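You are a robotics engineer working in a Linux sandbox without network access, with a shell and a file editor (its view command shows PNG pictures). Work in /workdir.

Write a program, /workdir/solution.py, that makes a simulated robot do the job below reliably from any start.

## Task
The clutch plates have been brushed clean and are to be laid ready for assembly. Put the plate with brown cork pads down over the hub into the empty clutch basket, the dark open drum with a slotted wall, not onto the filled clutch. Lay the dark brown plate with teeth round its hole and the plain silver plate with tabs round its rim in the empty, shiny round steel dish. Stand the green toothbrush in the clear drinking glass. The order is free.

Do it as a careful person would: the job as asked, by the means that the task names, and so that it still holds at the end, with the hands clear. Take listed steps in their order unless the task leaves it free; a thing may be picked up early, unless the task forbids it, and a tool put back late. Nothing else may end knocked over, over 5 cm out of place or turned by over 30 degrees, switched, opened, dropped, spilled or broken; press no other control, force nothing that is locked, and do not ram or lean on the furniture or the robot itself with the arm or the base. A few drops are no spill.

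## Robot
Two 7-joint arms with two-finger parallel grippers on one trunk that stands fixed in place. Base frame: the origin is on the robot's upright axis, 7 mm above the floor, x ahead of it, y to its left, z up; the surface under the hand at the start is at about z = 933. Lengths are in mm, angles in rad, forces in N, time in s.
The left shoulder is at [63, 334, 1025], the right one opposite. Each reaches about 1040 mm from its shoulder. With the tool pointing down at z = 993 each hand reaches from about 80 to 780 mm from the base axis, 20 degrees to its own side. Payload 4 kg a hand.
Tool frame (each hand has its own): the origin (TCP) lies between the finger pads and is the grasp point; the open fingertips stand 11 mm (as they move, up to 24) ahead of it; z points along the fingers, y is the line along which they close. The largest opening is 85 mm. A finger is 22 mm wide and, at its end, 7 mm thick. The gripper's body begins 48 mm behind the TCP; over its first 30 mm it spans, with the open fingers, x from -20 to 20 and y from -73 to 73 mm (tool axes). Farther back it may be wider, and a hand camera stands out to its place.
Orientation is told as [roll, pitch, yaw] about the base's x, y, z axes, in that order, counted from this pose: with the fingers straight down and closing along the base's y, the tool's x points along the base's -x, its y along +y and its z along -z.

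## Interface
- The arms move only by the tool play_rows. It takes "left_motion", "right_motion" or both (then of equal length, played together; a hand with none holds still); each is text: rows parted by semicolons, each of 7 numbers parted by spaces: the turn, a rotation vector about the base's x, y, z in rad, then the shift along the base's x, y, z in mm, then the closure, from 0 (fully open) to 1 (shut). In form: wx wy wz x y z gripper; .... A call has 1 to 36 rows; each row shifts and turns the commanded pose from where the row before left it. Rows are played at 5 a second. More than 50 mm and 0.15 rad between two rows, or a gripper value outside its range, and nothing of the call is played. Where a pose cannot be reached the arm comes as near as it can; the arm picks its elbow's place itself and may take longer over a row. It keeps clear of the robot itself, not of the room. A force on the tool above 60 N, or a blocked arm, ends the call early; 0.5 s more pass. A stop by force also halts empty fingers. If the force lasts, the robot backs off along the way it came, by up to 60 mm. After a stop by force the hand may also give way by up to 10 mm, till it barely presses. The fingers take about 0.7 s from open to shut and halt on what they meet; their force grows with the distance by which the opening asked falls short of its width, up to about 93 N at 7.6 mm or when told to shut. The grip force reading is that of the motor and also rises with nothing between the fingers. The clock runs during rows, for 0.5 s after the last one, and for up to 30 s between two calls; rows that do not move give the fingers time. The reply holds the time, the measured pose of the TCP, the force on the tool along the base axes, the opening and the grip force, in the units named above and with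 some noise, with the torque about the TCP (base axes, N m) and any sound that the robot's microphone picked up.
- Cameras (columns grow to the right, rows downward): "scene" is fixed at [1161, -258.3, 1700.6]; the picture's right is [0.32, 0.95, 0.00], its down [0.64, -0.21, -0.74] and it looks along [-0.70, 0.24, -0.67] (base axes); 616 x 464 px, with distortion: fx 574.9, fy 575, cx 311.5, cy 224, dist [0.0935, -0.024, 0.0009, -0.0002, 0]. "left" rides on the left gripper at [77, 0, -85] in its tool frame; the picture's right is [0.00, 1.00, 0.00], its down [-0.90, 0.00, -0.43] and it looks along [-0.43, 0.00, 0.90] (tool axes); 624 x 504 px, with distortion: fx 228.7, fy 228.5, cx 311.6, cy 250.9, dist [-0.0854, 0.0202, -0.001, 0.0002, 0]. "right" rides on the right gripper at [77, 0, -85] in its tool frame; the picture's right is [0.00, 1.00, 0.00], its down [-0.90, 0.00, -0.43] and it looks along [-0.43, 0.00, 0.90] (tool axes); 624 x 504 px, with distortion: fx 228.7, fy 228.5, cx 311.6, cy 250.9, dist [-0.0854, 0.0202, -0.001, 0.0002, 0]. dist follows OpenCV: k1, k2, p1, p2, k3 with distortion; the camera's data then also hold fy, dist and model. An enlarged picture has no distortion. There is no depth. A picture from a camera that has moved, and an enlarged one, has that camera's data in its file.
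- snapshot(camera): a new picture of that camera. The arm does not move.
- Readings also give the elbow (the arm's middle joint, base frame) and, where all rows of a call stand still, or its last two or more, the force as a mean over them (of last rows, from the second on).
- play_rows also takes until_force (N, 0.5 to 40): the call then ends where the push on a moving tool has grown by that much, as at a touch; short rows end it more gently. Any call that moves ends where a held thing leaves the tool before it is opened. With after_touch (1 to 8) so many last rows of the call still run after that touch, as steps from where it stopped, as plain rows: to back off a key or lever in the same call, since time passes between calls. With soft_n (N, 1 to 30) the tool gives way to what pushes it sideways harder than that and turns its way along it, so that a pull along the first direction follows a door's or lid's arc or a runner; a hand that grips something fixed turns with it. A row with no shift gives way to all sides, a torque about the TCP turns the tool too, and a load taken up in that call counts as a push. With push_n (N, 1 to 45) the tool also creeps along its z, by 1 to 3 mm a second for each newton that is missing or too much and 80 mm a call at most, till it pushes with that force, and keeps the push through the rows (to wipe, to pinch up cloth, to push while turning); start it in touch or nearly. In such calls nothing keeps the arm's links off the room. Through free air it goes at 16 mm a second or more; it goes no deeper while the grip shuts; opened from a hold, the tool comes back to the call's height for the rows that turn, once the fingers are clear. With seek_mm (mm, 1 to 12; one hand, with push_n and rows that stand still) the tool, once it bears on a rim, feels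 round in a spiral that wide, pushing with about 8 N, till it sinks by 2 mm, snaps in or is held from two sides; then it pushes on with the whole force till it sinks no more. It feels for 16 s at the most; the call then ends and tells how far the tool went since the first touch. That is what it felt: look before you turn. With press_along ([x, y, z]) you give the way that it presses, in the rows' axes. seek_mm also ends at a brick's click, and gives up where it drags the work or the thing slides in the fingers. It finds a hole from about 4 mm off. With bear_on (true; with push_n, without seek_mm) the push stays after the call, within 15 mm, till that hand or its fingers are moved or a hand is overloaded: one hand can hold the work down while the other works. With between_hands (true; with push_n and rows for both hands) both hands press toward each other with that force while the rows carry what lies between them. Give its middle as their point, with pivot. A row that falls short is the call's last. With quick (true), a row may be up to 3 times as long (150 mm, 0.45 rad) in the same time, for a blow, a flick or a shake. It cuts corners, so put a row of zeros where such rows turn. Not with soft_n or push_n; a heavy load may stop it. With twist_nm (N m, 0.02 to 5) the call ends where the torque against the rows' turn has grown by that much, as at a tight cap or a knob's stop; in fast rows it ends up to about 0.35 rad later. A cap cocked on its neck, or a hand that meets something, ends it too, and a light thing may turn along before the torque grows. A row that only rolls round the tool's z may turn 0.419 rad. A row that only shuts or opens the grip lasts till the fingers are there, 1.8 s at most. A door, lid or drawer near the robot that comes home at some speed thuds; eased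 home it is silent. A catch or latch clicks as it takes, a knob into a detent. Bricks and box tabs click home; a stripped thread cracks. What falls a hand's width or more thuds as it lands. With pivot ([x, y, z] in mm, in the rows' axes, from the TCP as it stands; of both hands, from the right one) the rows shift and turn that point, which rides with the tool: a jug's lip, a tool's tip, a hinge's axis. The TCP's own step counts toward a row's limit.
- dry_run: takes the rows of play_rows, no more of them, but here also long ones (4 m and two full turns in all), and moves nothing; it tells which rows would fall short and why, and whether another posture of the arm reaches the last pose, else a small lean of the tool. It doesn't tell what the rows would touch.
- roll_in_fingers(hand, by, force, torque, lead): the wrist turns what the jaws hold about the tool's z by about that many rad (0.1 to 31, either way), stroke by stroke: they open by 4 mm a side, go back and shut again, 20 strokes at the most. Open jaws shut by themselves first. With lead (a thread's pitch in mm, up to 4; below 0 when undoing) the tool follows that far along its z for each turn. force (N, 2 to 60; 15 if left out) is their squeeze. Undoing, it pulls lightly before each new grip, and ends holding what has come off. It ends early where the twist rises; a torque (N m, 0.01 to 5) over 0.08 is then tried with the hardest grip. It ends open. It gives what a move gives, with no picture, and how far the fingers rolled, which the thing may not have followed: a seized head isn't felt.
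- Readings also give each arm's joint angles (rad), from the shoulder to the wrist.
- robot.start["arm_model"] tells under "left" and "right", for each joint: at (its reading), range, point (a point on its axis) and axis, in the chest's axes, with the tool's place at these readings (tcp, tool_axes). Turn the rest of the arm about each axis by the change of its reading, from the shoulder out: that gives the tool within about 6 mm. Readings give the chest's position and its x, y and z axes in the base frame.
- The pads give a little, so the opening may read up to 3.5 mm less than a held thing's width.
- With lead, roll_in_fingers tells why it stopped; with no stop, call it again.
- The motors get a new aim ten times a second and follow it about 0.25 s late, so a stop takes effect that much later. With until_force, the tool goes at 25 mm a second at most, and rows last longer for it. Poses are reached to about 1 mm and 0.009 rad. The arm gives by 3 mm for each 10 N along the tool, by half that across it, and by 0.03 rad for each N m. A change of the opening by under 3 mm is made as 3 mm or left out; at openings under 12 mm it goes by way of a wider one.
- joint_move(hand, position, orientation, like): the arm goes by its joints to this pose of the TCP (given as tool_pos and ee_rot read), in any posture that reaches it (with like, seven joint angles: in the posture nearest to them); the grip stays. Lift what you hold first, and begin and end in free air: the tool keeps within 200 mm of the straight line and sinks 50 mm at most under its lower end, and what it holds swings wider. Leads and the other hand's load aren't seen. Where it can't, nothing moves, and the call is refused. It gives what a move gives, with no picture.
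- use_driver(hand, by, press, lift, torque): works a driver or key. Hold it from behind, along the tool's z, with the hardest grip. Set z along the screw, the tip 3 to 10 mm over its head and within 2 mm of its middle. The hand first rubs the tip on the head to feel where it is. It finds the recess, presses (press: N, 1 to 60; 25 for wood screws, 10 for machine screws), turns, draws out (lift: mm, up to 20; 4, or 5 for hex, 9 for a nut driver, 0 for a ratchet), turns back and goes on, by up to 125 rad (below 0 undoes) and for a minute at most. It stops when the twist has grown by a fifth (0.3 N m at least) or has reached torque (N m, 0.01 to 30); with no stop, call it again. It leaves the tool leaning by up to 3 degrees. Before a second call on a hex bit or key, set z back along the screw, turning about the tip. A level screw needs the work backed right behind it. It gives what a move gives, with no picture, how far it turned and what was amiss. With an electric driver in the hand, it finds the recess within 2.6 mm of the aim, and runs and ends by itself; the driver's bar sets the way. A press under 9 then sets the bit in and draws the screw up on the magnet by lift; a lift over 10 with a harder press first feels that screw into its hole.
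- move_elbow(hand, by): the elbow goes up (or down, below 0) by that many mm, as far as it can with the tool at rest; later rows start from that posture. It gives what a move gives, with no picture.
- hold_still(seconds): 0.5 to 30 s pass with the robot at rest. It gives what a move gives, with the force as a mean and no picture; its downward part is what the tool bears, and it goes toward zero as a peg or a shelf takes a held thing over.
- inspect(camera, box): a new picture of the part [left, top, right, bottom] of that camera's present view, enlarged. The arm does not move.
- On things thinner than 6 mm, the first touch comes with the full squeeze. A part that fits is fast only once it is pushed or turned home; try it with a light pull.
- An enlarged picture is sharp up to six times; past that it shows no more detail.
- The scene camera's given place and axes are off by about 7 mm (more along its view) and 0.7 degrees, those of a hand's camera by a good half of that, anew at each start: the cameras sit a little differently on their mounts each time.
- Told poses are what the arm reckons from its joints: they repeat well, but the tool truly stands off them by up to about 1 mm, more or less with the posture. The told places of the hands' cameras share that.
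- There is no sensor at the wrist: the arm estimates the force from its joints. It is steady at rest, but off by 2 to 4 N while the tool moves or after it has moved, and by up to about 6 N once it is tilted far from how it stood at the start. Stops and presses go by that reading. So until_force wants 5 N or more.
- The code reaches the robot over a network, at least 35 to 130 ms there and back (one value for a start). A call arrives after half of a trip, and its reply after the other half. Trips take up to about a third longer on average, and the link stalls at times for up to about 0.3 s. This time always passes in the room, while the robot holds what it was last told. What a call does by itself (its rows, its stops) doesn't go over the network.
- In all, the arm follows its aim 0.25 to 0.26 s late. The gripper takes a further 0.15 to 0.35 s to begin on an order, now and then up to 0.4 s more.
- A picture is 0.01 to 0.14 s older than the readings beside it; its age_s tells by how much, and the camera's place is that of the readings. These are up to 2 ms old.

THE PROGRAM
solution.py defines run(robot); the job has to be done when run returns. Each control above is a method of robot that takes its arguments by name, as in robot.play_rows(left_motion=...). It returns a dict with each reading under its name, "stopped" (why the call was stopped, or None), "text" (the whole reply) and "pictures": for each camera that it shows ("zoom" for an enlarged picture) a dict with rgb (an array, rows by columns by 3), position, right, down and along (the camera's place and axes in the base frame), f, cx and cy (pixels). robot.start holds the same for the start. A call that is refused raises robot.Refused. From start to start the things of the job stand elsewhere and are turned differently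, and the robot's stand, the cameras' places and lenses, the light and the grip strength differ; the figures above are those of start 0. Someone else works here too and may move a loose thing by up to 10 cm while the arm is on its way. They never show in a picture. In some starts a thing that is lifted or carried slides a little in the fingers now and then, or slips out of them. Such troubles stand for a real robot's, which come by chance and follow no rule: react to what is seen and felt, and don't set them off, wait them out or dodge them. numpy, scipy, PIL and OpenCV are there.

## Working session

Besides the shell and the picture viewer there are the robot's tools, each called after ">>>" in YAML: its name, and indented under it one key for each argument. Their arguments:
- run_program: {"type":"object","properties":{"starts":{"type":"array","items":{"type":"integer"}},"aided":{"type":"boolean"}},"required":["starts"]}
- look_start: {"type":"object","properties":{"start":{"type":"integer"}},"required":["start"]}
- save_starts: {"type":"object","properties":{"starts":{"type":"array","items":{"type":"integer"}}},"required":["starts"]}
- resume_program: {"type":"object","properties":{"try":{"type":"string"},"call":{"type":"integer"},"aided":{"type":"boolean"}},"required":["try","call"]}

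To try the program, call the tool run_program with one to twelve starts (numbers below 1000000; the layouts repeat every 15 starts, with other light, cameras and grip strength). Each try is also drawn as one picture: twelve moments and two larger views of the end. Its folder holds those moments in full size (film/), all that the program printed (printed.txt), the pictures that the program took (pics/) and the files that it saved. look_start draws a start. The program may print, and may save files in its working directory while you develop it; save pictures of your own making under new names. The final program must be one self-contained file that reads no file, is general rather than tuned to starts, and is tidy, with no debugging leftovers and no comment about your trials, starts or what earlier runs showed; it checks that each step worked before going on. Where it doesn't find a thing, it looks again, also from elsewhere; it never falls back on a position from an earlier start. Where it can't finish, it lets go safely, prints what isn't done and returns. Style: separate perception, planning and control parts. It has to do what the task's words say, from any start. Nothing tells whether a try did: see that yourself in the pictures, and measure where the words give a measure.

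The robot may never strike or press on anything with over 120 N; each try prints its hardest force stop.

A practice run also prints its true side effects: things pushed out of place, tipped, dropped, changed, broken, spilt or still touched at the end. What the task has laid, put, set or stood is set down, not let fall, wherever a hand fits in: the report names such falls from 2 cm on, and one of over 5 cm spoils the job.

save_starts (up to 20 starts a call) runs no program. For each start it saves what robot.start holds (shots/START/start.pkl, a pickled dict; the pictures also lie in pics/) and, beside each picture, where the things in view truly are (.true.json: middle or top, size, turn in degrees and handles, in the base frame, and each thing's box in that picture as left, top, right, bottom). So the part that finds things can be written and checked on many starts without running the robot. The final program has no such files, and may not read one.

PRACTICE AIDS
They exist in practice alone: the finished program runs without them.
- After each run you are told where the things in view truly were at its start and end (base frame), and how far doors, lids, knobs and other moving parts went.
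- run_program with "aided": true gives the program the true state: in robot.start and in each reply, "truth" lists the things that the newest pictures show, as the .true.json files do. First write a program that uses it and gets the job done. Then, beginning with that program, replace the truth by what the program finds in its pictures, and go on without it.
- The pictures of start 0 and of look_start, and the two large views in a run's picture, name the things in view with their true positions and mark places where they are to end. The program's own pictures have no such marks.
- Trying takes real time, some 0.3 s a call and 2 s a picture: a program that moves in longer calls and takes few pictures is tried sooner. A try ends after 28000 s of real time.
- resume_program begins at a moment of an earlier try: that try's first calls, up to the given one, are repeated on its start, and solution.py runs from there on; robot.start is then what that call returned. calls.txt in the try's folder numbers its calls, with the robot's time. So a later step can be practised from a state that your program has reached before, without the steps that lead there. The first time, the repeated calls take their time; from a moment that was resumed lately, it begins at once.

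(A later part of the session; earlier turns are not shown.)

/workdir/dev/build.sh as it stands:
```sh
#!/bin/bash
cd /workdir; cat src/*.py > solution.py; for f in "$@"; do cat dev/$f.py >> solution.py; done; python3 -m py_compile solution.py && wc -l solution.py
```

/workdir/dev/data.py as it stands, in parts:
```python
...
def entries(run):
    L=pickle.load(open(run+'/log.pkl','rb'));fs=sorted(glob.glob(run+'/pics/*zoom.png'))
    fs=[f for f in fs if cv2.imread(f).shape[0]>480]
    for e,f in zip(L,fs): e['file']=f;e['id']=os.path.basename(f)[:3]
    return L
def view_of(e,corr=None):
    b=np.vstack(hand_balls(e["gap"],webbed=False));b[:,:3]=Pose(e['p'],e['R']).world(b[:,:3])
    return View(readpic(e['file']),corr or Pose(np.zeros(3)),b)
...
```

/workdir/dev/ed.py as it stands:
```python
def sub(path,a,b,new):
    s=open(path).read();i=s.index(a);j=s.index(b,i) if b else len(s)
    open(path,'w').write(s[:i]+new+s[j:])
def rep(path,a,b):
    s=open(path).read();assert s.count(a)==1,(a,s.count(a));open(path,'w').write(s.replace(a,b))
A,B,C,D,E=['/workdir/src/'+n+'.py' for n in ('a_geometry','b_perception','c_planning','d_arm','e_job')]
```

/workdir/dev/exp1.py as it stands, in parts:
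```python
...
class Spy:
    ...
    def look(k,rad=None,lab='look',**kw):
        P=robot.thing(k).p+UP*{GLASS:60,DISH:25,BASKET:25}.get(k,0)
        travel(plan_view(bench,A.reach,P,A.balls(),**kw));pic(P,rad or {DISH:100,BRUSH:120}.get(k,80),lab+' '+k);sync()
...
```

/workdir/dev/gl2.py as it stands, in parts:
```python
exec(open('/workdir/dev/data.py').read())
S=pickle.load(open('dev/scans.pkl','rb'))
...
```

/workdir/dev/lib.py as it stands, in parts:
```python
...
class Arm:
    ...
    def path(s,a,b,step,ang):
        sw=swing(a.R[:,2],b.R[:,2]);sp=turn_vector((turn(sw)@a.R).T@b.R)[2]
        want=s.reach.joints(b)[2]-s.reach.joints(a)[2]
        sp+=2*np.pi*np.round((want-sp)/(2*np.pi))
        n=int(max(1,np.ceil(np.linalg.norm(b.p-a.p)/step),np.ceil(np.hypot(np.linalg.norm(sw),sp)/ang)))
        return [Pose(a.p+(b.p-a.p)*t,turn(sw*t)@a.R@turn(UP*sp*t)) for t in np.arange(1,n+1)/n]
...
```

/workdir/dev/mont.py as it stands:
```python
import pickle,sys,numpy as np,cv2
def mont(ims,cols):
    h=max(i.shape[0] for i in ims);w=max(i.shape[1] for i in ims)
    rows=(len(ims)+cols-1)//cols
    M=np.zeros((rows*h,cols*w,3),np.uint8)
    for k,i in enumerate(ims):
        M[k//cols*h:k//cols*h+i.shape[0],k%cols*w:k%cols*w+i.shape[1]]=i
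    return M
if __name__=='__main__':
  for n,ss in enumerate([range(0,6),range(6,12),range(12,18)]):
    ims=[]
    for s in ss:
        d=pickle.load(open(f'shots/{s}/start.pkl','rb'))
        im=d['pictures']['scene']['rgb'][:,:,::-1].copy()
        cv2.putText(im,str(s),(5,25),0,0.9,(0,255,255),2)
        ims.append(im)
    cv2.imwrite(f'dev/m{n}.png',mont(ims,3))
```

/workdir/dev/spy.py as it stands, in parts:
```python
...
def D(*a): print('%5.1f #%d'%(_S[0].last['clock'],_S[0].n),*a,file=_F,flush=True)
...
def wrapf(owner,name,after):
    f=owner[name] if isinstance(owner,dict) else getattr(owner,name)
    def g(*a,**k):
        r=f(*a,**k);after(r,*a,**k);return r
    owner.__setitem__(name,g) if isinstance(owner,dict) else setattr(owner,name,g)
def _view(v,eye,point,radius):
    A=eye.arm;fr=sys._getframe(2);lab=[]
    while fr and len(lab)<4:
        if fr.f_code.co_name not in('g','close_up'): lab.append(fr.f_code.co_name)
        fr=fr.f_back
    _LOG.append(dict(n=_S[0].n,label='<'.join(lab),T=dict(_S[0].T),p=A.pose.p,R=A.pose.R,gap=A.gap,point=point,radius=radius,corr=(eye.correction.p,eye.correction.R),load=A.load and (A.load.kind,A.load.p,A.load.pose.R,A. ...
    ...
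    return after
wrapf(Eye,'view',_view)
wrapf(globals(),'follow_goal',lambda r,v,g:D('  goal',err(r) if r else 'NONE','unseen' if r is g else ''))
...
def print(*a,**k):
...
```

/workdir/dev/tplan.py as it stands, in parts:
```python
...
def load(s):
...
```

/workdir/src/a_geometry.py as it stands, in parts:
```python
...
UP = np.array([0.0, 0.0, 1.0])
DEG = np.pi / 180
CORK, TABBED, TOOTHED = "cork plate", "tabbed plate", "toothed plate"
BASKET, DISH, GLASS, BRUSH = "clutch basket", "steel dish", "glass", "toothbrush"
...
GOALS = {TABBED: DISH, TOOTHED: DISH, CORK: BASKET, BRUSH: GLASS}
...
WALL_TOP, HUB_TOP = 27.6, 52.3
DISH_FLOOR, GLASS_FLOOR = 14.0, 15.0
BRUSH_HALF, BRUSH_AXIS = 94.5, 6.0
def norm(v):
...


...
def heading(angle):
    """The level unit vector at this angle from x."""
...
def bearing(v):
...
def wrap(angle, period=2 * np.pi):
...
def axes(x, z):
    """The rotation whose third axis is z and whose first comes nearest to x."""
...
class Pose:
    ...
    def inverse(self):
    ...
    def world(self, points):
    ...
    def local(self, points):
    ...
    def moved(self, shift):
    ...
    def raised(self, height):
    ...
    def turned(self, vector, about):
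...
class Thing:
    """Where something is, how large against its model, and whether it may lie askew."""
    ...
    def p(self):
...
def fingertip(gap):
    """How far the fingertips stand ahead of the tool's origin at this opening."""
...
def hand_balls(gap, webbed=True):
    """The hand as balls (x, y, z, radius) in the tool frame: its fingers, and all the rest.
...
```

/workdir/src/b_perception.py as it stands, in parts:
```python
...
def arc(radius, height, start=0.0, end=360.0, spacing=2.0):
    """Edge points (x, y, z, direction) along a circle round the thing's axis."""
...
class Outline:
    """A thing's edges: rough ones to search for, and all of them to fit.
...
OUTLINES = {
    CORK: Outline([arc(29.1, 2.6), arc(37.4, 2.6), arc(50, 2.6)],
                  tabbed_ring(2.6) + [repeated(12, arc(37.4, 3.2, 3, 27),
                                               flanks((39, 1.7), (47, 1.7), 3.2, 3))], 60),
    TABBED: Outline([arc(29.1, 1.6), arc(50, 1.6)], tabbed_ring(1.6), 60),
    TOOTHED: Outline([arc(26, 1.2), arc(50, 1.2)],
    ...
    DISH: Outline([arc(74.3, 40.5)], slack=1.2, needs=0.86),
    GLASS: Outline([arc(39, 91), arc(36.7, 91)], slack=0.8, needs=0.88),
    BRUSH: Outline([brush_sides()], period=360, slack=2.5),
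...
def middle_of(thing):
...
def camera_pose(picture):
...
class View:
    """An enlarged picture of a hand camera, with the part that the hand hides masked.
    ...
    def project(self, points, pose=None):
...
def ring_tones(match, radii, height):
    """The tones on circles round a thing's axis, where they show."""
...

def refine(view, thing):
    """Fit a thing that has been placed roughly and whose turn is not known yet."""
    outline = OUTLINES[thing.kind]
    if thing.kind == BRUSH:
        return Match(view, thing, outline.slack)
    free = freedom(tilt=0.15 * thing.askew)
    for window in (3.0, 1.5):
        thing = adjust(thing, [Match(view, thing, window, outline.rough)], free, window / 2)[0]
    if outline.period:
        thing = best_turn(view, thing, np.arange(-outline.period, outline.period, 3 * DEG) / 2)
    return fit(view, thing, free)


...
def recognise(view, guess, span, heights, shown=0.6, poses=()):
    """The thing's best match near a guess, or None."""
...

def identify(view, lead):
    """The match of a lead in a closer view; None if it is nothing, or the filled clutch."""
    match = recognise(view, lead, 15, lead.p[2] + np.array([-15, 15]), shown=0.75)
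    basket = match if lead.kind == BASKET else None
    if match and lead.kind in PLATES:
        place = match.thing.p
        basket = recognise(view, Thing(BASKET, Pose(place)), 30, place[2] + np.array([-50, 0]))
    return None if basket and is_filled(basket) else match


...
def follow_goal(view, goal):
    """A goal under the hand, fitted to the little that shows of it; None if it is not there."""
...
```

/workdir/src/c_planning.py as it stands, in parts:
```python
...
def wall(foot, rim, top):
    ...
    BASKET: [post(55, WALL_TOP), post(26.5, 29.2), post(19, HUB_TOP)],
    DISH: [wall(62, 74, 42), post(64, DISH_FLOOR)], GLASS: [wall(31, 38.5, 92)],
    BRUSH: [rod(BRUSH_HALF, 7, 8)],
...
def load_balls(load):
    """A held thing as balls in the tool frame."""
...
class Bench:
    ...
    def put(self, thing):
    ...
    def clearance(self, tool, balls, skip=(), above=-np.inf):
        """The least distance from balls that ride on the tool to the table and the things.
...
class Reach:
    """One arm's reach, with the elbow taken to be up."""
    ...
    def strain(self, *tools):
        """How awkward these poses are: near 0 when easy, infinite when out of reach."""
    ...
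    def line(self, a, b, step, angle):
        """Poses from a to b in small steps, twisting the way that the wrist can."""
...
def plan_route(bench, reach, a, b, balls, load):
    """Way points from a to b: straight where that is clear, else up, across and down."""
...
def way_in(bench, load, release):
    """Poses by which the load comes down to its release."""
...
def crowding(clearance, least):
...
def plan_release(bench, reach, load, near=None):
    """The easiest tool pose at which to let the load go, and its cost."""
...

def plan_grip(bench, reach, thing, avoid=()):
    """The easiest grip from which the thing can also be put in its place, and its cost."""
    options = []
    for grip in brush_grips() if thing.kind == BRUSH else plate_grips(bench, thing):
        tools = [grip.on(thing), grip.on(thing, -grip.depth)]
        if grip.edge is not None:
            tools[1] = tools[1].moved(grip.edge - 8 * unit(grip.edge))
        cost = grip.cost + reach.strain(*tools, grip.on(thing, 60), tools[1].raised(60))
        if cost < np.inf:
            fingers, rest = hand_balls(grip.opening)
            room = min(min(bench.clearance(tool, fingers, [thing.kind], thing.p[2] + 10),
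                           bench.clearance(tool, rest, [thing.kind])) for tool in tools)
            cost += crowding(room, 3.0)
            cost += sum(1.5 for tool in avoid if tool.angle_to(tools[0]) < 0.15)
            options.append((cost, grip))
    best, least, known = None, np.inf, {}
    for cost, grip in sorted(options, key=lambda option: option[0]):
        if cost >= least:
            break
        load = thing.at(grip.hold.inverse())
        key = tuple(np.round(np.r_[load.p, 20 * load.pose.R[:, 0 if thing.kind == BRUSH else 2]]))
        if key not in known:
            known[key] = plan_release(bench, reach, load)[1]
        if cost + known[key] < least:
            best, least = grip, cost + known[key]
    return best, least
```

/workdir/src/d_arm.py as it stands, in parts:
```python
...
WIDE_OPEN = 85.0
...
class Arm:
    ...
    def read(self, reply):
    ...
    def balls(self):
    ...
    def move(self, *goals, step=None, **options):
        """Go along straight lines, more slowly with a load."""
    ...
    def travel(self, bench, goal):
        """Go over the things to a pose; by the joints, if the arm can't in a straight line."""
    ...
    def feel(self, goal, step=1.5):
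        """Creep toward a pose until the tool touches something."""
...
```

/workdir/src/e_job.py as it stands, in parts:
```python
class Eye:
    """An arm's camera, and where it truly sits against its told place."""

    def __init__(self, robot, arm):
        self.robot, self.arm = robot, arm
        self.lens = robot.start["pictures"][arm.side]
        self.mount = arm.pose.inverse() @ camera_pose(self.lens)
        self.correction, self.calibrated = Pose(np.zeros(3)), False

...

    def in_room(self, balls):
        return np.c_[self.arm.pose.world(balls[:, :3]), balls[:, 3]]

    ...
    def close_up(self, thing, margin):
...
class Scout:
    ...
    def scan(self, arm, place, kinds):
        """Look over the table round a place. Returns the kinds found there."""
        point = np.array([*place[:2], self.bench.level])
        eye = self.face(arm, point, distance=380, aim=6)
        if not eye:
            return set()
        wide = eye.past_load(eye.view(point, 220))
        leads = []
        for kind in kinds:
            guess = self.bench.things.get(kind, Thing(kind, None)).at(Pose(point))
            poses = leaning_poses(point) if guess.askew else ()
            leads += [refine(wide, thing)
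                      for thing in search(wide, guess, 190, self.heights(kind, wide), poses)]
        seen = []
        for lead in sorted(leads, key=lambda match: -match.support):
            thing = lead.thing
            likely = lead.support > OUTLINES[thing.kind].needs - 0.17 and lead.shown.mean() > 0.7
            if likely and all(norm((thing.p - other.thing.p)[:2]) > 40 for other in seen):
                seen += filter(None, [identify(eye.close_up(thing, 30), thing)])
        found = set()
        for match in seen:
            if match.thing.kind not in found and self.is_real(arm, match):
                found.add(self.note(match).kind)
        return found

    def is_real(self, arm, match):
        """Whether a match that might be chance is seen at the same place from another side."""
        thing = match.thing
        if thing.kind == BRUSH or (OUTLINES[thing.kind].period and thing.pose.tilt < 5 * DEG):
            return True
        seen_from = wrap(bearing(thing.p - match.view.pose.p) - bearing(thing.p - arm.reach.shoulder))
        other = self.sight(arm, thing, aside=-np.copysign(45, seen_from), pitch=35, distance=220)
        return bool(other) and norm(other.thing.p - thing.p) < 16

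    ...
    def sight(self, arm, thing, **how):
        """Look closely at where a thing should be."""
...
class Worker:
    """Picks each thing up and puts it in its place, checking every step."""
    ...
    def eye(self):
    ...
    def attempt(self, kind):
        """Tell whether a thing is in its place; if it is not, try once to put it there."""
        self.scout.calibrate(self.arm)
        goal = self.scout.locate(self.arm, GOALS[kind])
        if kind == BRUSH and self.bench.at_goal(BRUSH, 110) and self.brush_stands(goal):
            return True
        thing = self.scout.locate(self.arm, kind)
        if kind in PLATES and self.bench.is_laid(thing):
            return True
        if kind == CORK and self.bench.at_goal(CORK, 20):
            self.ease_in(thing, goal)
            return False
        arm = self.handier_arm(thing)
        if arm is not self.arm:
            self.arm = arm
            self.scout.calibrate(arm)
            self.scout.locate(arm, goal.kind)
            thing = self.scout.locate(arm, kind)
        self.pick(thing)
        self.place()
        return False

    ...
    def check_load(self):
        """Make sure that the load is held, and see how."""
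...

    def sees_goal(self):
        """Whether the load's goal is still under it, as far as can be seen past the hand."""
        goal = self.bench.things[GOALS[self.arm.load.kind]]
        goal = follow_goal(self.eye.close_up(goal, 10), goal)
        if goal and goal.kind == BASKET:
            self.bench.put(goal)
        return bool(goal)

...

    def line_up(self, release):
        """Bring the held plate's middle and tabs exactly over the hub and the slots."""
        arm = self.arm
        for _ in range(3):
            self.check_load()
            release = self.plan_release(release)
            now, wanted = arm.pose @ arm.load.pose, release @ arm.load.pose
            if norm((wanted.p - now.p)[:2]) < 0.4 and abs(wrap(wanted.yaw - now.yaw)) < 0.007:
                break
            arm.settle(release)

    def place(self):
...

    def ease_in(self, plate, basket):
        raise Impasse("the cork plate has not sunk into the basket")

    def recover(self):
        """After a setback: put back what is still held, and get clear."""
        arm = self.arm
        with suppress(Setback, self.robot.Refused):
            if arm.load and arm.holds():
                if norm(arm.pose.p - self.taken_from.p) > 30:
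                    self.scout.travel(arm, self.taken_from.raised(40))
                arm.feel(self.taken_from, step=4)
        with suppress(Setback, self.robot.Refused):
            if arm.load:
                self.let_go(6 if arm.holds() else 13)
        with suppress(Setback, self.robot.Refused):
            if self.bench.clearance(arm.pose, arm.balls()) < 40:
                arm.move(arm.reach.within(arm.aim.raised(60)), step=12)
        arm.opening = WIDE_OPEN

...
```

```bash
cd /workdir && python3 - <<'EOF'
exec(open('/workdir/dev/ed.py').read())
rep(B,"slack=0.8, needs=0.88","slack=0.8, needs=0.78")
rep(B,'''def refine(view, thing):''','''def is_clear(match):
    """Whether the ground shows through within a dark rim, as it does in a glass."""
    inside, rim, ground = (ring_tones(match, radii, GLASS_TOP)
                           for radii in (range(5, 31, 5), (38,), (44, 48)))
    if min(len(inside), len(rim), len(ground)) < 10:
        return False
    return (np.median(abs(inside - np.median(ground, 0))) < 0.3
            and np.median(rim) < np.median(inside) + 0.2)


def refine(view, thing):''')
rep(B,"Outline([arc(39, 91), arc(36.7, 91)]","Outline([arc(39, GLASS_TOP), arc(36.7, GLASS_TOP)]")
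rep(A,"DISH_FLOOR, GLASS_FLOOR = 14.0, 15.0","DISH_FLOOR, GLASS_FLOOR, GLASS_TOP = 14.0, 15.0, 91.0")
rep(C,"wall(31, 38.5, 92)","wall(31, 38.5, GLASS_TOP + 1)")
rep(B,'''    """The match of a lead in a closer view; None if it is nothing, or the filled clutch."""
    match = recognise(view, lead, 15, lead.p[2] + np.array([-15, 15]), shown=0.75)
''','''    """The match of a lead in a closer view; None if it is nothing, or only a like thing."""
    match = recognise(view, lead, 15, lead.p[2] + np.array([-15, 15]), shown=0.75)
    if match and lead.kind == GLASS and not is_clear(match):
        return None
''')
rep(B,'''def identify(view, lead):''','''def is_likely(match):
    """Whether a match in a wide view is worth a closer look."""
    needs = max(0.45, OUTLINES[match.thing.kind].needs - 0.25)
    return match.support > needs and match.shown.mean() > 0.7


def identify(view, lead):''')
rep(E,'''        for lead in sorted(leads, key=lambda match: -match.support):
            thing = lead.thing
            likely = lead.support > OUTLINES[thing.kind].needs - 0.17 and lead.shown.mean() > 0.7
            if likely and all(''','''        for lead in sorted(filter(is_likely, leads), key=lambda match: -match.support):
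            thing = lead.thing
            if all(''')
rep(E,'''        seen_from = wrap(bearing(thing.p - match.view.pose.p) - bearing(thing.p - arm.reach.shoulder))
        other = self.sight(arm, thing, aside=-np.copysign(45, seen_from), pitch=35, distance=220)
''','''        aside = wrap(bearing(thing.p - match.view.pose.p) - bearing(thing.p - arm.reach.shoulder))
        other = self.sight(arm, thing, aside=-np.copysign(45, aside), pitch=30, distance=220)
''')
sub(E,'class Eye:','    def in_room','''def enlarge(robot, camera, pose, point, radius):
    """A new picture of a level disc round a point, by a camera that stands at this pose."""
    lens = robot.start["pictures"][camera]
    rim = pose.local(point + radius * heading(np.arange(16) * np.pi / 8))
    pixels = rim[:, :2] / np.maximum(rim[:, 2:], 10) * lens["f"] + (lens["cx"], lens["cy"])
    size = np.array(lens["rgb"].shape[1::-1])
    low = np.clip(pixels.min(0), 0, size - 40)
    part = np.r_[low, np.clip(pixels.max(0), low + 40, size)].astype(int).tolist()
    return robot.inspect(camera=camera, box=part)["pictures"]["zoom"]


class Eye:
    """An arm's camera, and where it truly sits against its told place."""

    def __init__(self, robot, arm):
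        self.robot, self.arm = robot, arm
        self.mount = arm.pose.inverse() @ camera_pose(robot.start["pictures"][arm.side])
        self.correction, self.calibrated = Pose(np.zeros(3)), False

    def view(self, point, radius):
        picture = enlarge(self.robot, self.arm.side, self.arm.pose @ self.mount, point, radius)
        hand = np.vstack(hand_balls(self.arm.gap, webbed=False))
        return View(picture, self.correction, self.in_room(hand))

    def from_afar(self, thing):
        """A view by the scene camera, for a thing that the hand hides from its own."""
        pose = camera_pose(self.robot.start["pictures"]["scene"])
        radius = OUTLINES[thing.kind].radius + 40
        picture = enlarge(self.robot, "scene", pose, middle_of(thing), radius)
        return View(picture, Pose(np.zeros(3)), self.in_room(self.arm.balls()))

''')
sub(E,'    def sees_goal','    def line_up','''    def sees_goal(self, afar):
        """Whether the load's goal is still under it; afar is its match in the scene camera."""
        if afar:
            return bool(follow_goal(self.eye.from_afar(afar.thing), afar.thing))
        goal = self.bench.things[GOALS[self.arm.load.kind]]
        goal = follow_goal(self.eye.close_up(goal, 10), goal)
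        if goal and goal.kind == BASKET:
            self.bench.put(goal)
        return bool(goal)

    def bring_down(self):
        """Bring the load to where it can be let go. False if its goal is not there."""
        arm, afar = self.arm, None
        if arm.load.kind == BRUSH:
            glass = self.bench.things[GLASS]
            afar = recognise(self.eye.from_afar(glass), glass, 30, glass.p[2] + np.array([-8, 8]))
        release = self.plan_release()
        self.scout.travel(arm, way_in(self.bench, arm.load, release)[0])
        self.check_load()
        if not self.sees_goal(afar):
            return False
        release = self.plan_release(release)
        way = way_in(self.bench, arm.load, release)
        arm.move(*way, release, step=5, until_force=8)
        if arm.pose.p[2] > release.p[2] + 5 or not self.sees_goal(afar):
            arm.move(*way[::-1], step=10)
            return False
        if arm.load.kind == CORK:
            self.line_up(release)
        return True

''')
sub(E,'    def ease_in','    def recover','''    def ease_in(self, plate):
        """With shut fingertips, turn a plate that hangs on the basket until its tabs drop in."""
        arm = self.arm
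        press, shift, twist = plan_nudge(self.bench, arm.reach, plate)
        arm.opening = 0.0
        self.scout.travel(arm, press.raised(55))
        arm.move(press.raised(8), step=5, until_force=12)
        if arm.feel(press.raised(-12)):
            arm.move(arm.pose.turned(UP * twist, plate.p).moved(shift), step=2)
        arm.move(arm.aim.raised(60), step=12)
        arm.opening = WIDE_OPEN

''')
rep(E,"self.ease_in(thing, goal)","self.ease_in(thing)")
rep(C,'''def plan_grip(''','''def plan_nudge(bench, reach, plate):
    """Where to press on a plate that hangs on the basket, and by what to shift and turn it."""
    basket, hand = bench.things[BASKET], np.vstack(hand_balls(0))
    presses = []
    for azimuth, side in itertools.product(np.arange(0, 360, 15) * DEG, (-1, 1)):
        spot = plate.pose.world((39.5 * heading(azimuth) + UP * 3) * plate.scale)
        presses.append(Pose(spot + UP * fingertip(0), axes(side * (spot - plate.p), -UP)))
    press = min(presses, key=lambda tool: reach.strain(tool, tool.raised(55)) - tool.p[2] / 3
                + crowding(bench.clearance(tool, hand, [CORK, BASKET]), 3.0))
    twist = wrap(basket.pose.yaw - plate.pose.yaw, OUTLINES[CORK].period)
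    return press, (basket.p - plate.p) * (1, 1, 0), twist + np.copysign(6 * DEG, twist)


def plan_grip(''')
s=open('dev/spy.py').read()
s=s.replace("wrapf(Eye,'view',_view)","wrapf(Eye,'view',_view);wrapf(Eye,'from_afar',lambda v,e,t:_view(v,e,t.p,0))")
open('dev/spy.py','w').write(s)
s=open('dev/data.py').read()
s=s.replace("    fs=[f for f in fs if cv2.imread(f).shape[0]>480]\n","    if os.path.basename(run)<'012': fs=[f for f in fs if cv2.imread(f).shape[0]>480]\n")
open('dev/data.py','w').write(s)
EOF
cat > dev/x_hang.py <<'EOF'
# experiment: cork first, released off its slots; then the brush
GOALS_ORDER=[CORK,BRUSH]
_rng=np.random.default_rng()
_lu=Worker.line_up
def _bad(self,release):
    _lu(self,release);a=_rng.choice([-1,1])*_rng.uniform(3,28);D('FORCED twist %.0f'%a)
    self.arm.move(self.arm.aim.turned(UP*a*DEG,self.bench.things[BASKET].p),step=4);Worker.line_up=_lu
Worker.line_up=_bad
_wa=Worker.work_at
Worker.work_at=lambda s,k,n:_wa(s,k,n) if k in GOALS_ORDER else None
EOF
dev/build.sh spy x_hang
```

```text
1779 solution.py
```

>>> run_program:
  starts: [0,4,5,7,8,11]
  aided: true

```text
start 0: the program ran to its end; ended at 367 s after 226 calls; force stops 0; side effects: none; picture: runs/016_start0/film.png
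truly, at the start (base frame, mm): cork-lined clutch plate middle [695.0, 202.0, 935.0], turned 35.0 degrees; clutch basket top [562.0, 66.0, 936.0], turned -94.0 degrees; toothed clutch plate middle [477.0, -128.0, 979.0], turned -94.0 degrees; steel parts dish middle [718.0, 15.0, 954.0], turned -94.0 degrees; tabbed clutch plate middle [515.0, 242.0, 984.0], turned -94.0 degrees; green toothbrush middle [382.0, 206.0, 940.0], turned 118.0 degrees; tumbler middle [475.0, -292.0, 979.0], turned 57.0 degrees; wood offcut middle [477.0, -128.0, 955.0], turned -4.0 degrees; wood offcut middle [545.0, 248.0, 958.0], turned -94.0 degrees; empty clutch basket middle [562.0, 66.0, 958.0], turned -94.0 degrees
truly, at the end (base frame, mm): cork-lined clutch plate middle [563.0, 63.0, 961.0], turned -75.0 degrees; clutch basket top [563.0, 59.0, 936.0], turned -88.0 degrees; toothed clutch plate middle [477.0, -128.0, 979.0], turned -94.0 degrees; steel parts dish middle [718.0, 15.0, 954.0], turned -94.0 degrees; tabbed clutch plate middle [505.0, 243.0, 984.0], turned -95.0 degrees; green toothbrush middle [479.0, -319.0, 1025.0], turned -82.0 degrees; tumbler middle [475.0, -292.0, 979.0], turned 57.0 degrees; oiling brush middle [531.0, -598.0, 940.0], turned 86.0 degrees
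cork plate: the cork plate is not in the fingers
cork plate: the cork plate is not in the fingers
Not done: the cork plate is not in the clutch basket (it did not stay there).

start 4: the program ran to its end; ended at 523 s after 308 calls; force stops 0; side effects: none; picture: runs/016_start4/film.png
truly, at the start (base frame, mm): cork-lined clutch plate middle [691.0, 406.0, 937.0], turned -99.0 degrees; clutch basket top [574.0, 170.0, 938.0], turned -87.0 degrees; toothed clutch plate middle [515.0, -33.0, 981.0], turned -87.0 degrees; steel parts dish middle [736.0, 139.0, 956.0], turned -87.0 degrees; tabbed clutch plate middle [505.0, 338.0, 986.0], turned -87.0 degrees; green toothbrush middle [342.0, 70.0, 943.0], turned 105.0 degrees; tumbler middle [516.0, -210.0, 981.0], turned -164.0 degrees; wood offcut middle [515.0, -33.0, 958.0], turned 3.0 degrees; empty clutch basket middle [574.0, 170.0, 961.0], turned -87.0 degrees; hardwood board middle [772.0, -67.0, 941.0], turned -87.0 degrees; red rag middle [793.0, -36.0, 952.0], its own corners [[656.0, -7.0, 948.0], [737.0, -133.0, 948.0], [914.0, -108.0, 945.0], [803.0, 63.0, 943.0]], 54% lying open
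truly, at the end (base frame, mm): cork-lined clutch plate middle [691.0, 406.0, 937.0], turned -99.0 degrees; clutch basket top [574.0, 170.0, 938.0], turned -87.0 degrees; toothed clutch plate middle [515.0, -33.0, 981.0], turned -87.0 degrees; steel parts dish middle [736.0, 139.0, 956.0], turned -87.0 degrees; tabbed clutch plate middle [504.0, 338.0, 986.0], turned -87.0 degrees; green toothbrush middle [522.0, -236.0, 1028.0], turned -78.0 degrees; tumbler middle [516.0, -210.0, 981.0], turned -164.0 degrees; wood offcut middle [515.0, -33.0, 958.0], turned 3.0 degrees; empty clutch basket middle [574.0, 170.0, 961.0], turned -87.0 degrees
truly, parts that move: idle screw of the near carburettor turns from 0 (shut) to 720 (open) degrees: 0 at the start, 0 to 0 on the way, 0 at the end
cork plate: the cork plate is not in the fingers
cork plate: the cork plate is not in the fingers
cork plate: the cork plate is not in the fingers
cork plate: the cork plate is not in the fingers
cork plate: the cork plate is not in the fingers
cork plate: the cork plate is not in the fingers
cork plate: the cork plate is not in the fingers
cork plate: the cork plate is not in the fingers
cork plate: the cork plate is not in the fingers
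cork plate: the cork plate was not found
TIME LIMIT

start 5: the program ran to its end; ended at 374 s after 243 calls; force stops 0; side effects: none; picture: runs/016_start5/film.png
truly, at the start (base frame, mm): cork-lined clutch plate middle [735.0, 219.0, 949.0], turned 22.0 degrees; clutch basket top [518.0, 54.0, 950.0], turned -96.0 degrees; toothed clutch plate middle [426.0, -137.0, 993.0], turned -96.0 degrees; steel parts dish middle [673.0, -4.0, 969.0], turned -96.0 degrees; tabbed clutch plate middle [478.0, 231.0, 998.0], turned -96.0 degrees; green toothbrush middle [324.0, 85.0, 955.0], turned -77.0 degrees; tumbler middle [332.0, -348.0, 994.0], turned 134.0 degrees; wood offcut middle [426.0, -137.0, 970.0], turned -6.0 degrees; wood offcut middle [508.0, 236.0, 973.0], turned -96.0 degrees; empty clutch basket middle [518.0, 54.0, 973.0], turned -96.0 degrees; hardwood board middle [674.0, -214.0, 954.0], turned -96.0 degrees; red rag middle [700.0, -187.0, 965.0], its own corners [[569.0, -135.0, 961.0], [628.0, -272.0, 961.0], [807.0, -278.0, 959.0], [726.0, -91.0, 955.0]], 54% lying open
truly, at the end (base frame, mm): cork-lined clutch plate middle [517.0, 53.0, 975.0], turned -104.0 degrees; clutch basket top [519.0, 53.0, 950.0], turned -96.0 degrees; toothed clutch plate middle [426.0, -137.0, 993.0], turned -96.0 degrees; steel parts dish middle [673.0, -4.0, 969.0], turned -96.0 degrees; tabbed clutch plate middle [478.0, 231.0, 998.0], turned -96.0 degrees; green toothbrush middle [334.0, -375.0, 1040.0], turned -86.0 degrees; tumbler middle [332.0, -348.0, 994.0], turned 134.0 degrees; oiling brush middle [463.0, -609.0, 955.0], turned 84.0 degrees; steel wash tray middle [569.0, -611.0, 985.0], turned -96.0 degrees
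Not done: the cork plate is not in the clutch basket (it did not stay there).

start 7: the program ran to its end; ended at 155 s after 100 calls; force stops 0; side effects: none; picture: runs/016_start7/film.png
truly, at the start (base frame, mm): cork-lined clutch plate middle [818.0, 183.0, 938.0], turned 161.0 degrees; clutch basket top [585.0, 76.0, 940.0], turned -93.0 degrees; toothed clutch plate middle [505.0, -121.0, 983.0], turned -93.0 degrees; steel parts dish middle [743.0, 28.0, 958.0], turned -93.0 degrees; tabbed clutch plate middle [534.0, 250.0, 988.0], turned -93.0 degrees; green toothbrush middle [418.0, 118.0, 944.0], turned 89.0 degrees; tumbler middle [362.0, -338.0, 983.0], turned 90.0 degrees; wood offcut middle [505.0, -121.0, 959.0], turned -3.0 degrees; wood offcut middle [565.0, 257.0, 962.0], turned -93.0 degrees; empty clutch basket middle [585.0, 76.0, 961.0], turned -93.0 degrees
truly, at the end (base frame, mm): cork-lined clutch plate middle [584.0, 76.0, 941.0], turned 85.0 degrees; clutch basket top [584.0, 76.0, 940.0], turned -93.0 degrees; toothed clutch plate middle [505.0, -121.0, 983.0], turned -93.0 degrees; steel parts dish middle [743.0, 28.0, 958.0], turned -93.0 degrees; tabbed clutch plate middle [534.0, 250.0, 988.0], turned -93.0 degrees; green toothbrush middle [360.0, -364.0, 1029.0], turned -95.0 degrees; tumbler middle [362.0, -338.0, 983.0], turned 91.0 degrees; oiling brush middle [571.0, -589.0, 944.0], turned 87.0 degrees
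Done.

start 8: the program ran to its end; ended at 395 s after 277 calls; force stops 0; side effects: none; picture: runs/016_start8/film.png
truly, at the start (base frame, mm): cork-lined clutch plate middle [764.0, 306.0, 939.0], turned -127.0 degrees; clutch basket top [549.0, 148.0, 941.0], turned -88.0 degrees; toothed clutch plate middle [486.0, -55.0, 983.0], turned -88.0 degrees; steel parts dish middle [710.0, 114.0, 959.0], turned -88.0 degrees; tabbed clutch plate middle [483.0, 317.0, 988.0], turned -88.0 degrees; green toothbrush middle [416.0, 104.0, 945.0], turned 123.0 degrees; tumbler middle [460.0, -360.0, 984.0], turned -53.0 degrees; wood offcut middle [486.0, -55.0, 960.0], turned 2.0 degrees; empty clutch basket middle [549.0, 148.0, 963.0], turned -88.0 degrees
truly, at the end (base frame, mm): cork-lined clutch plate middle [546.0, 148.0, 966.0], turned 70.0 degrees; clutch basket top [546.0, 149.0, 941.0], turned -88.0 degrees; toothed clutch plate middle [481.0, -81.0, 983.0], turned -72.0 degrees; steel parts dish middle [710.0, 114.0, 959.0], turned -88.0 degrees; tabbed clutch plate middle [483.0, 317.0, 988.0], turned -88.0 degrees; green toothbrush middle [472.0, -384.0, 1029.0], turned -65.0 degrees; tumbler middle [460.0, -360.0, 984.0], turned -53.0 degrees
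truly, parts that move: idle screw of the near carburettor turns from 0 (shut) to 720 (open) degrees: 0 at the start, 0 to 0 on the way, 0 at the end
cork plate: the clutch basket was not found
cork plate: the clutch basket was not found
cork plate: the clutch basket was not found
cork plate: the clutch basket was not found
Not done: the cork plate is not in the clutch basket (the clutch basket was not found).

start 11: the program ran to its end; ended at 199 s after 129 calls; force stops 0; side effects: none; picture: runs/016_start11/film.png
truly, at the start (base frame, mm): cork-lined clutch plate middle [811.0, 222.0, 949.0], turned -134.0 degrees; clutch basket top [569.0, 36.0, 950.0], turned -89.0 degrees; toothed clutch plate middle [503.0, -165.0, 993.0], turned -89.0 degrees; steel parts dish middle [730.0, 0.0, 968.0], turned -89.0 degrees; tabbed clutch plate middle [505.0, 206.0, 998.0], turned -89.0 degrees; green toothbrush middle [365.0, 152.0, 955.0], turned 34.0 degrees; tumbler middle [352.0, -325.0, 993.0], turned 98.0 degrees; wood offcut middle [503.0, -165.0, 970.0], turned 1.0 degrees; wood offcut middle [535.0, 216.0, 972.0], turned -89.0 degrees; empty clutch basket middle [569.0, 36.0, 972.0], turned -89.0 degrees
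truly, at the end (base frame, mm): cork-lined clutch plate middle [569.0, 37.0, 952.0], turned 149.0 degrees; clutch basket top [568.0, 37.0, 950.0], turned -89.0 degrees; toothed clutch plate middle [503.0, -165.0, 993.0], turned -89.0 degrees; steel parts dish middle [730.0, 0.0, 968.0], turned -89.0 degrees; tabbed clutch plate middle [505.0, 206.0, 998.0], turned -89.0 degrees; green toothbrush middle [351.0, -352.0, 1039.0], turned -93.0 degrees; tumbler middle [352.0, -325.0, 993.0], turned 98.0 degrees
Done.
```

```bash
cd /workdir && f(){ cut -c1-112 | sed 's/recognis //'; }; echo == 4; grep -E "cork" runs/016_start4/debug.txt | f | sed -n '2,12p;47,60p'; for s in 5 8 0; do echo == $s; awk '/FORCED/{f=1} f' runs/016_start$s/debug.txt | f | head -9; done; grep -h FORCED runs/016_start{7,11}/debug.txt; grep -h "goal glass\|bring_down" runs/016*/debug.txt | f | head -9
```

```text
== 4
 66.6 #39   [sight] sup 0.98 vis 1.00 cork p 691,405,935 t0 s0.959 E 0.3,-0.4,0.2 y0 T0
 70.3 #41   [look_again] sup 0.99 vis 0.63 cork p 691,405,936 t0 s0.955 E 0.4,-0.2,1.3 y0 T0
 73.2 #43   [look_again] sup 1.00 vis 0.66 cork p 691,405,935 t0 s0.957 E 0.2,-0.1,0.5 y0 T0
 81.8 #51  touch left pitch 45 cork p 690,405,940 t0 s0.924 E -0.8,-0.9,5.6 y0 T0
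 84.9 #53 PRINT cork plate: the cork plate is not in the fingers
 86.5 #54 let go cork p 690,405,950 t0 s0.924 E -0.8,-0.9,15.3 y0 T0
 93.8 #59   [sight] sup 0.99 vis 1.00 cork p 690,405,942 t0 s0.924 E -0.2,-0.3,8.0 y0 T0
 98.2 #61   [look_again] sup 1.00 vis 0.64 cork p 689,405,942 t0 s0.924 E -2.0,-0.2,7.5 y0 T0
101.0 #63   [look_again] sup 1.00 vis 0.67 cork p 689,405,941 t0 s0.922 E -1.9,-0.2,6.2 y0 T0
106.0 #67  touch left pitch 45 cork p 688,405,944 t0 s0.901 E -2.8,-0.4,9.7 y0 T0
109.0 #69 PRINT cork plate: the cork plate is not in the fingers
254.0 #163   [look_again] sup 1.00 vis 0.68 cork p 681,414,985 t0 s0.731 E -9.6,8.1,50.6 y0 T0
259.9 #167  touch left pitch 30 cork p 679,415,996 t0 s0.682 E -11.6,9.8,61.2 y0 T0
259.9 #167  drawn depth 9.9 cork p 679,415,996 t0 s0.682 E -11.6,9.8,61.2 y0 T0 margin []
263.1 #169 PRINT cork plate: the cork plate is not in the fingers
264.8 #170 let go cork p 679,415,1015 t0 s0.682 E -12.0,9.8,80.4 y0 T0
331.4 #208   [sight] sup 0.99 vis 1.00 cork p 687,409,1016 t0 s0.682 E -3.8,3.1,81.5 y0 T0
337.5 #212   [look_again] sup 1.00 vis 0.78 cork p 683,419,1013 t0 s0.682 E -7.3,13.6,78.5 y0 T0
340.4 #214   [look_again] sup 0.99 vis 0.75 cork p 682,423,1002 t0 s0.672 E -8.8,17.2,68.0 y0 T0
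346.1 #218  touch left pitch 20 cork p 680,426,1016 t0 s0.615 E -10.5,20.6,81.5 y0 T0
346.1 #218  drawn depth 9.2 cork p 680,426,1016 t0 s0.615 E -10.5,20.6,81.5 y0 T0 margin []
349.4 #220 PRINT cork plate: the cork plate is not in the fingers
351.0 #221 let go cork p 680,427,1035 t0 s0.615 E -10.4,21.0,100.4 y0 T0
359.7 #226   [sight] NONE cork p 680,427,1035 t0 s0.615 E -10.4,21.0,100.4 y0 T0
452.6 #278 PRINT cork plate: the cork plate was not found
== 5
 85.8 #55 FORCED twist -14
 88.9 #57 let go cork p 517,54,991 t0 s0.969 E 0.8,-0.6,18.7 y-0 T1
 94.5 #60   [sight] sup 0.78 vis 1.00 clutch 518,53,948 t0 s0.948 E -1.0,0.5,0.7 y-13 T0
 95.9 #62   [sight] sup 0.98 vis 1.00 cork p 517,54,973 t0 s0.969 E 0.0,-0.1,0.2 y0 T1
108.6 #69   [sight] sup 0.78 vis 1.00 clutch 518,53,948 t0 s0.948 E -0.9,0.8,0.7 y-0 T0
110.0 #71   [sight] sup 0.99 vis 1.00 cork p 516,54,973 t0 s0.969 E -0.2,-0.2,0.3 y0 T1
124.2 #78   [sight] sup 0.79 vis 1.00 clutch 517,53,948 t0 s0.948 E -1.0,0.5,0.7 y-12 T0
125.7 #80   [sight] sup 0.98 vis 1.00 cork p 516,54,973 t0 s0.969 E -0.3,0.3,0.2 y0 T1
138.4 #87   [sight] sup 0.78 vis 1.00 clutch 518,53,948 t0 s0.948 E -0.8,0.5,0.8 y-12 T0
== 8
100.3 #69 FORCED twist -23
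103.3 #71 let go cork p 547,148,982 t0 s0.987 E 1.4,0.1,18.3 y0 T0
109.1 #74   [sight] NONE clutch 548,147,938 t0 s0.969 E 2.3,-1.5,0.0 y0 T0
111.2 #77   [scan] sup 0.74 vis 1.00 clutch 546,148,938 t0 s0.969 E 0.1,-0.5,0.2 y-0 T0
111.2 #77   filled
116.5 #83   [scan] sup 0.76 vis 1.00 clutch 545,148,937 t0 s0.969 E -0.3,-0.3,-0.2 y-0 T0
120.0 #85   [sight] NONE clutch 545,148,938 t0 s0.968 E -0.4,-0.3,0.0 y-0 T0
122.3 #88   [scan] sup 0.80 vis 0.88 clutch 546,148,938 t0 s0.968 E 0.2,-0.1,0.5 y0 T0
122.3 #88   filled
== 0
139.5 #100 FORCED twist 23
142.6 #102 let go cork p 562,64,979 t0 s0.926 E 1.3,0.6,20.2 y0 T1
147.1 #105   [sight] sup 0.77 vis 1.00 clutch 562,59,933 t0 s0.937 E -0.1,0.3,0.6 y1 T0
148.6 #107   [sight] sup 0.97 vis 1.00 cork p 561,63,965 t1 s0.926 E 0.2,-0.4,6.8 y0 T1
163.0 #114   [sight] sup 0.76 vis 1.00 clutch 562,59,933 t0 s0.937 E -0.1,0.3,0.8 y1 T0
164.8 #116   [sight] sup 0.97 vis 1.00 cork p 561,63,965 t1 s0.926 E 0.0,-0.4,6.7 y0 T1
179.7 #123   [sight] sup 0.77 vis 1.00 clutch 562,59,933 t0 s0.938 E -0.2,0.4,0.5 y1 T0
181.2 #125   [sight] sup 0.98 vis 1.00 cork p 560,63,965 t1 s0.926 E -0.0,-0.2,6.7 y0 T1
196.2 #132   [sight] sup 0.78 vis 1.00 clutch 563,59,933 t0 s0.937 E 0.1,0.3,0.8 y0 T0
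 88.3 #63 FORCED twist -4
 91.9 #67 FORCED twist -8
260.8 #168   [bring_down] sup 0.97 vis 1.00 glass 481,-292,933 t0 s1.024 E 6.4,-0.0,0.5 y0 T0
264.3 #170   goal glass 481,-292,933 t0 s1.024 E 6.7,-0.1,0.5 y0 T0 
269.4 #172   goal glass 481,-292,933 t0 s1.024 E 6.9,-0.1,0.5 y0 T0 
173.6 #116   [bring_down] sup 0.90 vis 0.95 glass 340,-307,956 t0 s1.015 E -11.3,17.4,10.0 y0 T0
177.0 #118   goal glass 340,-306,956 t0 s1.015 E -11.3,18.1,10.0 y0 T0 
182.2 #120   goal glass 340,-307,956 t0 s1.015 E -11.3,17.4,10.0 y0 T0 unseen
305.3 #192   [bring_down] sup 0.97 vis 1.00 glass 531,-203,956 t0 s1.000 E 15.7,6.8,21.1 y-0 T0
308.5 #194   goal glass 531,-203,956 t0 s1.000 E 15.8,6.8,21.1 y-0 T0 
313.4 #196   goal glass 532,-203,956 t0 s1.000 E 16.1,6.7,21.1 y-0 T0 
```

```bash
cd /workdir && python3 - <<'EOF'
import pickle,numpy as np
for run,k in (('016_start8','toothed plate'),('016_start0','tabbed plate'),('016_start0','clutch basket')):
    L=pickle.load(open('runs/'+run+'/log.pkl','rb'));last=None
    for i,e in enumerate(L):
        c=e['T'][k]['centre']
        if last and np.linalg.norm(np.subtract(c,last))>2:
            print(run,k,last,c)
            for q in L[i-3:i+1]: print('   ',q['n'],q['label'][:30],q['p'].round(0),q['R'][:,2].round(2),q['gap'])
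        last=c
EOF
grep -E "touch|picked|PRINT" runs/016_start0/debug.txt | cut -c1-110 | head -7
```

```text
016_start8 toothed plate [486.0, -55.0, 983.0] [481.0, -81.0, 983.0]
    165 sight<locate<attempt<work_at [ 367.  139. 1042.] [ 0.22 -0.14 -0.97] 85.3
    167 look_again<pick<attempt<work_a [ 416.  106. 1024.] [ 0.12 -0.17 -0.98] 27.3
    169 look_again<touch_down<pick<att [416. 104. 984.] [ 0.12 -0.17 -0.98] 27.3
    181 sight<locate<place<attempt [ 296. -310. 1089.] [ 0.25 -0.43 -0.87] 13.3
016_start0 tabbed plate [515.0, 242.0, 984.0] [505.0, 243.0, 984.0]
    56 sight<locate<attempt<work_at [ 641.  213. 1047.] [ 0.26 -0.05 -0.97] 84.8
    58 look_again<pick<attempt<work_a [ 659.  207. 1023.] [ 0.07 -0.71 -0.7 ] 28.7
    60 look_again<touch_down<pick<att [657. 208. 976.] [ 0.07 -0.71 -0.7 ] 28.7
    70 sight<locate<attempt<work_at [ 512.   91. 1068.] [ 0.23 -0.12 -0.97] 85.2
016_start0 clutch basket [562.0, 65.0, 958.0] [563.0, 59.0, 958.0]
    89 check_load<line_up<_bad<bring_ [ 528.   80. 1001.] [-0.06 -0.7  -0.71] 20.1
    93 check_load<line_up<_bad<bring_ [ 527.   79. 1001.] [-0.06 -0.7  -0.71] 20.1
    97 check_load<line_up<_bad<bring_ [ 527.   79. 1000.] [-0.06 -0.7  -0.71] 20.1
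    105 sight<locate<attempt<work_at [ 513.   93. 1068.] [ 0.23 -0.12 -0.96] 84.8
 75.0 #48  touch left pitch 45 cork p 694,202,936 t0 s0.933 E -0.3,0.8,3.3 y0 T0
 77.9 #50 PRINT cork plate: the cork plate is not in the fingers
 98.3 #64  touch left pitch 45 cork p 694,202,935 t0 s0.934 E -0.8,0.7,3.0 y0 T0
101.2 #66 PRINT cork plate: the cork plate is not in the fingers
121.4 #80  touch left pitch 45 cork p 695,200,937 t0 s0.926 E 0.0,-1.7,4.3 y0 T0
125.0 #83 picked gap 20.1 force 56.1
252.1 #163  touch left pitch 12 toothb 383,203,932 t0 s1.009 E 2.0,-2.8,-0.4 y-0 T0
```

```bash
cd /workdir && grep -E "toothe" runs/016_start8/debug.txt | cut -c1-120; awk '/#169/{f=1} f' runs/016_start8/debug.txt | head -8 | cut -c1-130; sed -n 170,182p runs/016_start8/calls.txt | tr '\n' ';'; cat > dev/t.py <<'EOF'
__name__='x';exec(open('/workdir/dev/tplan.py').read())
st,b=load(8);R=Reach(st,'left');b.blocks=[]
L=pickle.load(open('runs/016_start8/log.pkl','rb'));e={q['n']:q for q in L}
l=e[181]['load'];ld=Thing(l[0],Pose(*l[1:3]),l[3]);a=Pose(e[169]['p']+[0,0,-9],e[169]['R']);g=Pose(e[181]['p'],e[181]['R'])
balls=np.vstack([*hand_balls(7),load_balls(ld)])
r=plan_route(b,R,a,g,balls,ld);print([p.p.round(0) for p in r])
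for u,v in itertools.pairwise([a]+r):
    print([round(float(b.clearance(t,balls))) for t in R.line(u,v,28,.14)])
EOF
python3 dev/t.py
```

```text
 40.0 #22   recognis [scan] sup 0.88 vis 1.00 toothe 486,-54,977 t0 s1.000 E 0.9,0.6,-5.5 y-0 T0
242.7 #169   recognis [look_again] sup 1.00 vis 1.00 toothb 415,103,938 t0 s1.000 E -0.3,-0.4,0.0 y0 T0
253.3 #177  touch left pitch 12 toothb 416,102,936 t0 s1.009 E 0.1,-1.1,-1.1 y0 T0
256.1 #179 picked gap 13.3 force 25.2
262.0 #181   recognis [sight] sup 0.93 vis 1.00 glass 455,-359,942 t0 s1.006 E -4.5,0.5,4.2 y-0 T0
262.0 #182   recognis [bring_down] sup 0.96 vis 1.00 glass 457,-372,927 t0 s1.022 E -2.4,-12.9,-11.0 y-0 T0
265.6 #184   goal glass 457,-373,927 t0 s1.022 E -2.3,-13.1,-11.0 y-0 T0 
270.8 #186   goal glass 457,-372,927 t0 s1.022 E -2.4,-12.9,-11.0 y-0 T0 
272.5 #187 let go toothb 467,-388,1034 t62 s1.009 E -4.8,-4.0,6.4 y-5 T53
170 243.9 s play_rows;171 244.7 s play_rows;172 245.5 s play_rows;173 249.2 s play_rows;174 250.0 s play_rows;175 250.8 s play_rows;176 251.6 s play_rows;177 253.3 s play_rows;178 254.7 s play_rows;179 256.1 s play_rows;180 262.0 s play_rows;181 262.1 s inspect;182 262.3 s inspect;[array([416., 104., 995.]), array([ 277.,  -89., 1034.]), array([ 296., -310., 1089.]), array([ 296., -310., 1089.])]
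[15]
[17, 21, 26, 32, 39, 48, 51, 52, 53, 53, 53, 53]
[54, 54, 55, 56, 57, 57, 59, 60, 62, 65, 67, 71]
[71]
```

```bash
cd /workdir && cat > dev/t.py <<'EOF'
exec(open('/workdir/dev/data.py').read())
for e in entries('runs/016_start8'):
    if 120<e['n']<200:
        v=view_of(e);u=v.project(np.array([486,-55,983.]))
        print(e['n'],e['label'][:14],e['p'].round(0),'IN' if (u>0).all() and (u<v.rgb.shape[1::-1]).all() else '',e['T'][TOOTHED]['centre'][1],end=' | ')
EOF
python3 dev/t.py; cat > solution.py <<'EOF'
def run(robot):
    z=robot.snapshot(camera='scene')
    print([(o['centre'],o['yaw']) for o in z['truth'] if 'toothed' in o['name']])
EOF
```

```text
122 sight<locate<a [ 494.  168. 1072.]  -55.0 | 124 scan<locate<at [ 440.  188. 1211.] IN -55.0 | 125 scan<locate<at [ 440.  188. 1211.]  -55.0 | 127 scan<locate<at [ 448.  147. 1211.] IN -55.0 | 128 scan<locate<at [ 448.  147. 1211.]  -55.0 | 130 scan<locate<at [ 291.  277. 1211.]  -55.0 | 131 scan<locate<at [ 291.  277. 1211.]  -55.0 | 133 sight<locate<a [ 493.  168. 1072.]  -55.0 | 135 scan<locate<at [ 590.  265. 1212.]  -55.0 | 136 scan<locate<at [ 590.  265. 1212.]  -55.0 | 138 scan<locate<at [ 326.   34. 1211.] IN -55.0 | 139 scan<locate<at [ 326.   34. 1211.]  -55.0 | 141 scan<locate<at [ 558.   36. 1182.] IN -55.0 | 143 scan<locate<at [ 441.  425. 1212.]  -55.0 | 145 scan<locate<at [ 474. -116. 1211.] IN -55.0 | 147 scan<locate<at [ 737.  272. 1141.]  -55.0 | 148 scan<locate<at [ 737.  272. 1141.]  -55.0 | 149 scan<locate<at [ 737.  272. 1141.]  -55.0 | 150 scan<locate<at [ 737.  272. 1141.]  -55.0 | 152 scan<locate<at [ 753.   36. 1141.]  -55.0 | 153 scan<locate<at [ 753.   36. 1141.]  -55.0 | 154 scan<locate<at [ 753.   36. 1141.]  -55.0 | 156 scan<locate<at [ 325. -199. 1182.]  -55.0 | 157 scan<locate<at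 [ 325. -199. 1182.]  -55.0 | 159 scan<locate<at [ 553. -192. 1142.]  -55.0 | 161 scan<locate<at [ 432. -376. 1093.]  -55.0 | 163 sight<locate<a [ 420. -291. 1113.]  -55.0 | 165 sight<locate<a [ 367.  139. 1042.]  -55.0 | 167 look_again<pic [ 416.  106. 1024.]  -55.0 | 169 look_again<tou [416. 104. 984.]  -55.0 | 181 sight<locate<p [ 296. -310. 1089.]  -81.0 | 182 bring_down<pla [ 296. -310. 1089.]  -81.0 | 184 sees_goal<brin [ 463. -377. 1147.]  -81.0 | 186 sees_goal<brin [ 459. -365. 1046.]  -81.0 | 190 sight<locate<a [ 419. -296. 1112.]  -81.0 | 192 brush_stands<a [ 313. -307. 1147.]  -81.0 | 194 brush_stands<a [ 485. -208. 1146.]  -81.0 | 196 sight<locate<a [ 493.  168. 1071.]  -81.0 | 198 scan<locate<at [ 440.  188. 1210.] IN -81.0 | 199 scan<locate<at [ 440.  188. 1210.]  -81.0 | 
```

>>> resume_program:
  try: "016_start8"
  call: 179
  aided: true

```text
start 8: the program ran to its end; ended at 256 s after 1 calls; force stops 0; side effects: toothbrush is still touched; picture: runs/017_start8/film.png
truly, at the start (base frame, mm): cork-lined clutch plate middle [764.0, 306.0, 939.0], turned -127.0 degrees; clutch basket top [549.0, 148.0, 941.0], turned -88.0 degrees; toothed clutch plate middle [486.0, -55.0, 983.0], turned -88.0 degrees; steel parts dish middle [710.0, 114.0, 959.0], turned -88.0 degrees; tabbed clutch plate middle [483.0, 317.0, 988.0], turned -88.0 degrees; green toothbrush middle [416.0, 104.0, 945.0], turned 123.0 degrees; tumbler middle [460.0, -360.0, 984.0], turned -53.0 degrees; wood offcut middle [486.0, -55.0, 960.0], turned 2.0 degrees; empty clutch basket middle [549.0, 148.0, 963.0], turned -88.0 degrees
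truly, at the end (base frame, mm): cork-lined clutch plate middle [546.0, 148.0, 966.0], turned 70.0 degrees; clutch basket top [546.0, 149.0, 941.0], turned -88.0 degrees; toothed clutch plate middle [486.0, -55.0, 983.0], turned -88.0 degrees; steel parts dish middle [710.0, 114.0, 959.0], turned -88.0 degrees; tabbed clutch plate middle [483.0, 317.0, 988.0], turned -88.0 degrees; green toothbrush middle [415.0, 104.0, 955.0], turned 123.0 degrees; tumbler middle [460.0, -360.0, 984.0], turned -53.0 degrees; empty clutch basket middle [546.0, 149.0, 963.0], turned -88.0 degrees; wood offcut middle [486.0, -55.0, 960.0], turned 2.0 degrees; wood offcut middle [512.0, 327.0, 963.0], turned -88.0 degrees; hardwood board middle [743.0, -94.0, 944.0], turned -88.0 degrees; red rag middle [764.0, -63.0, 955.0], its own corners [[627.0, -31.0, 951.0], [706.0, -158.0, 951.0], [884.0, -137.0, 951.0], [775.0, 36.0, 949.0]], 54% lying open
truly, parts that move: idle screw of the near carburettor turns from 0 (shut) to 720 (open) degrees: 0 at the start, 0 to 0 on the way, 0 at the end
[([486.0, -55.0, 983.0], -88.0)]
```

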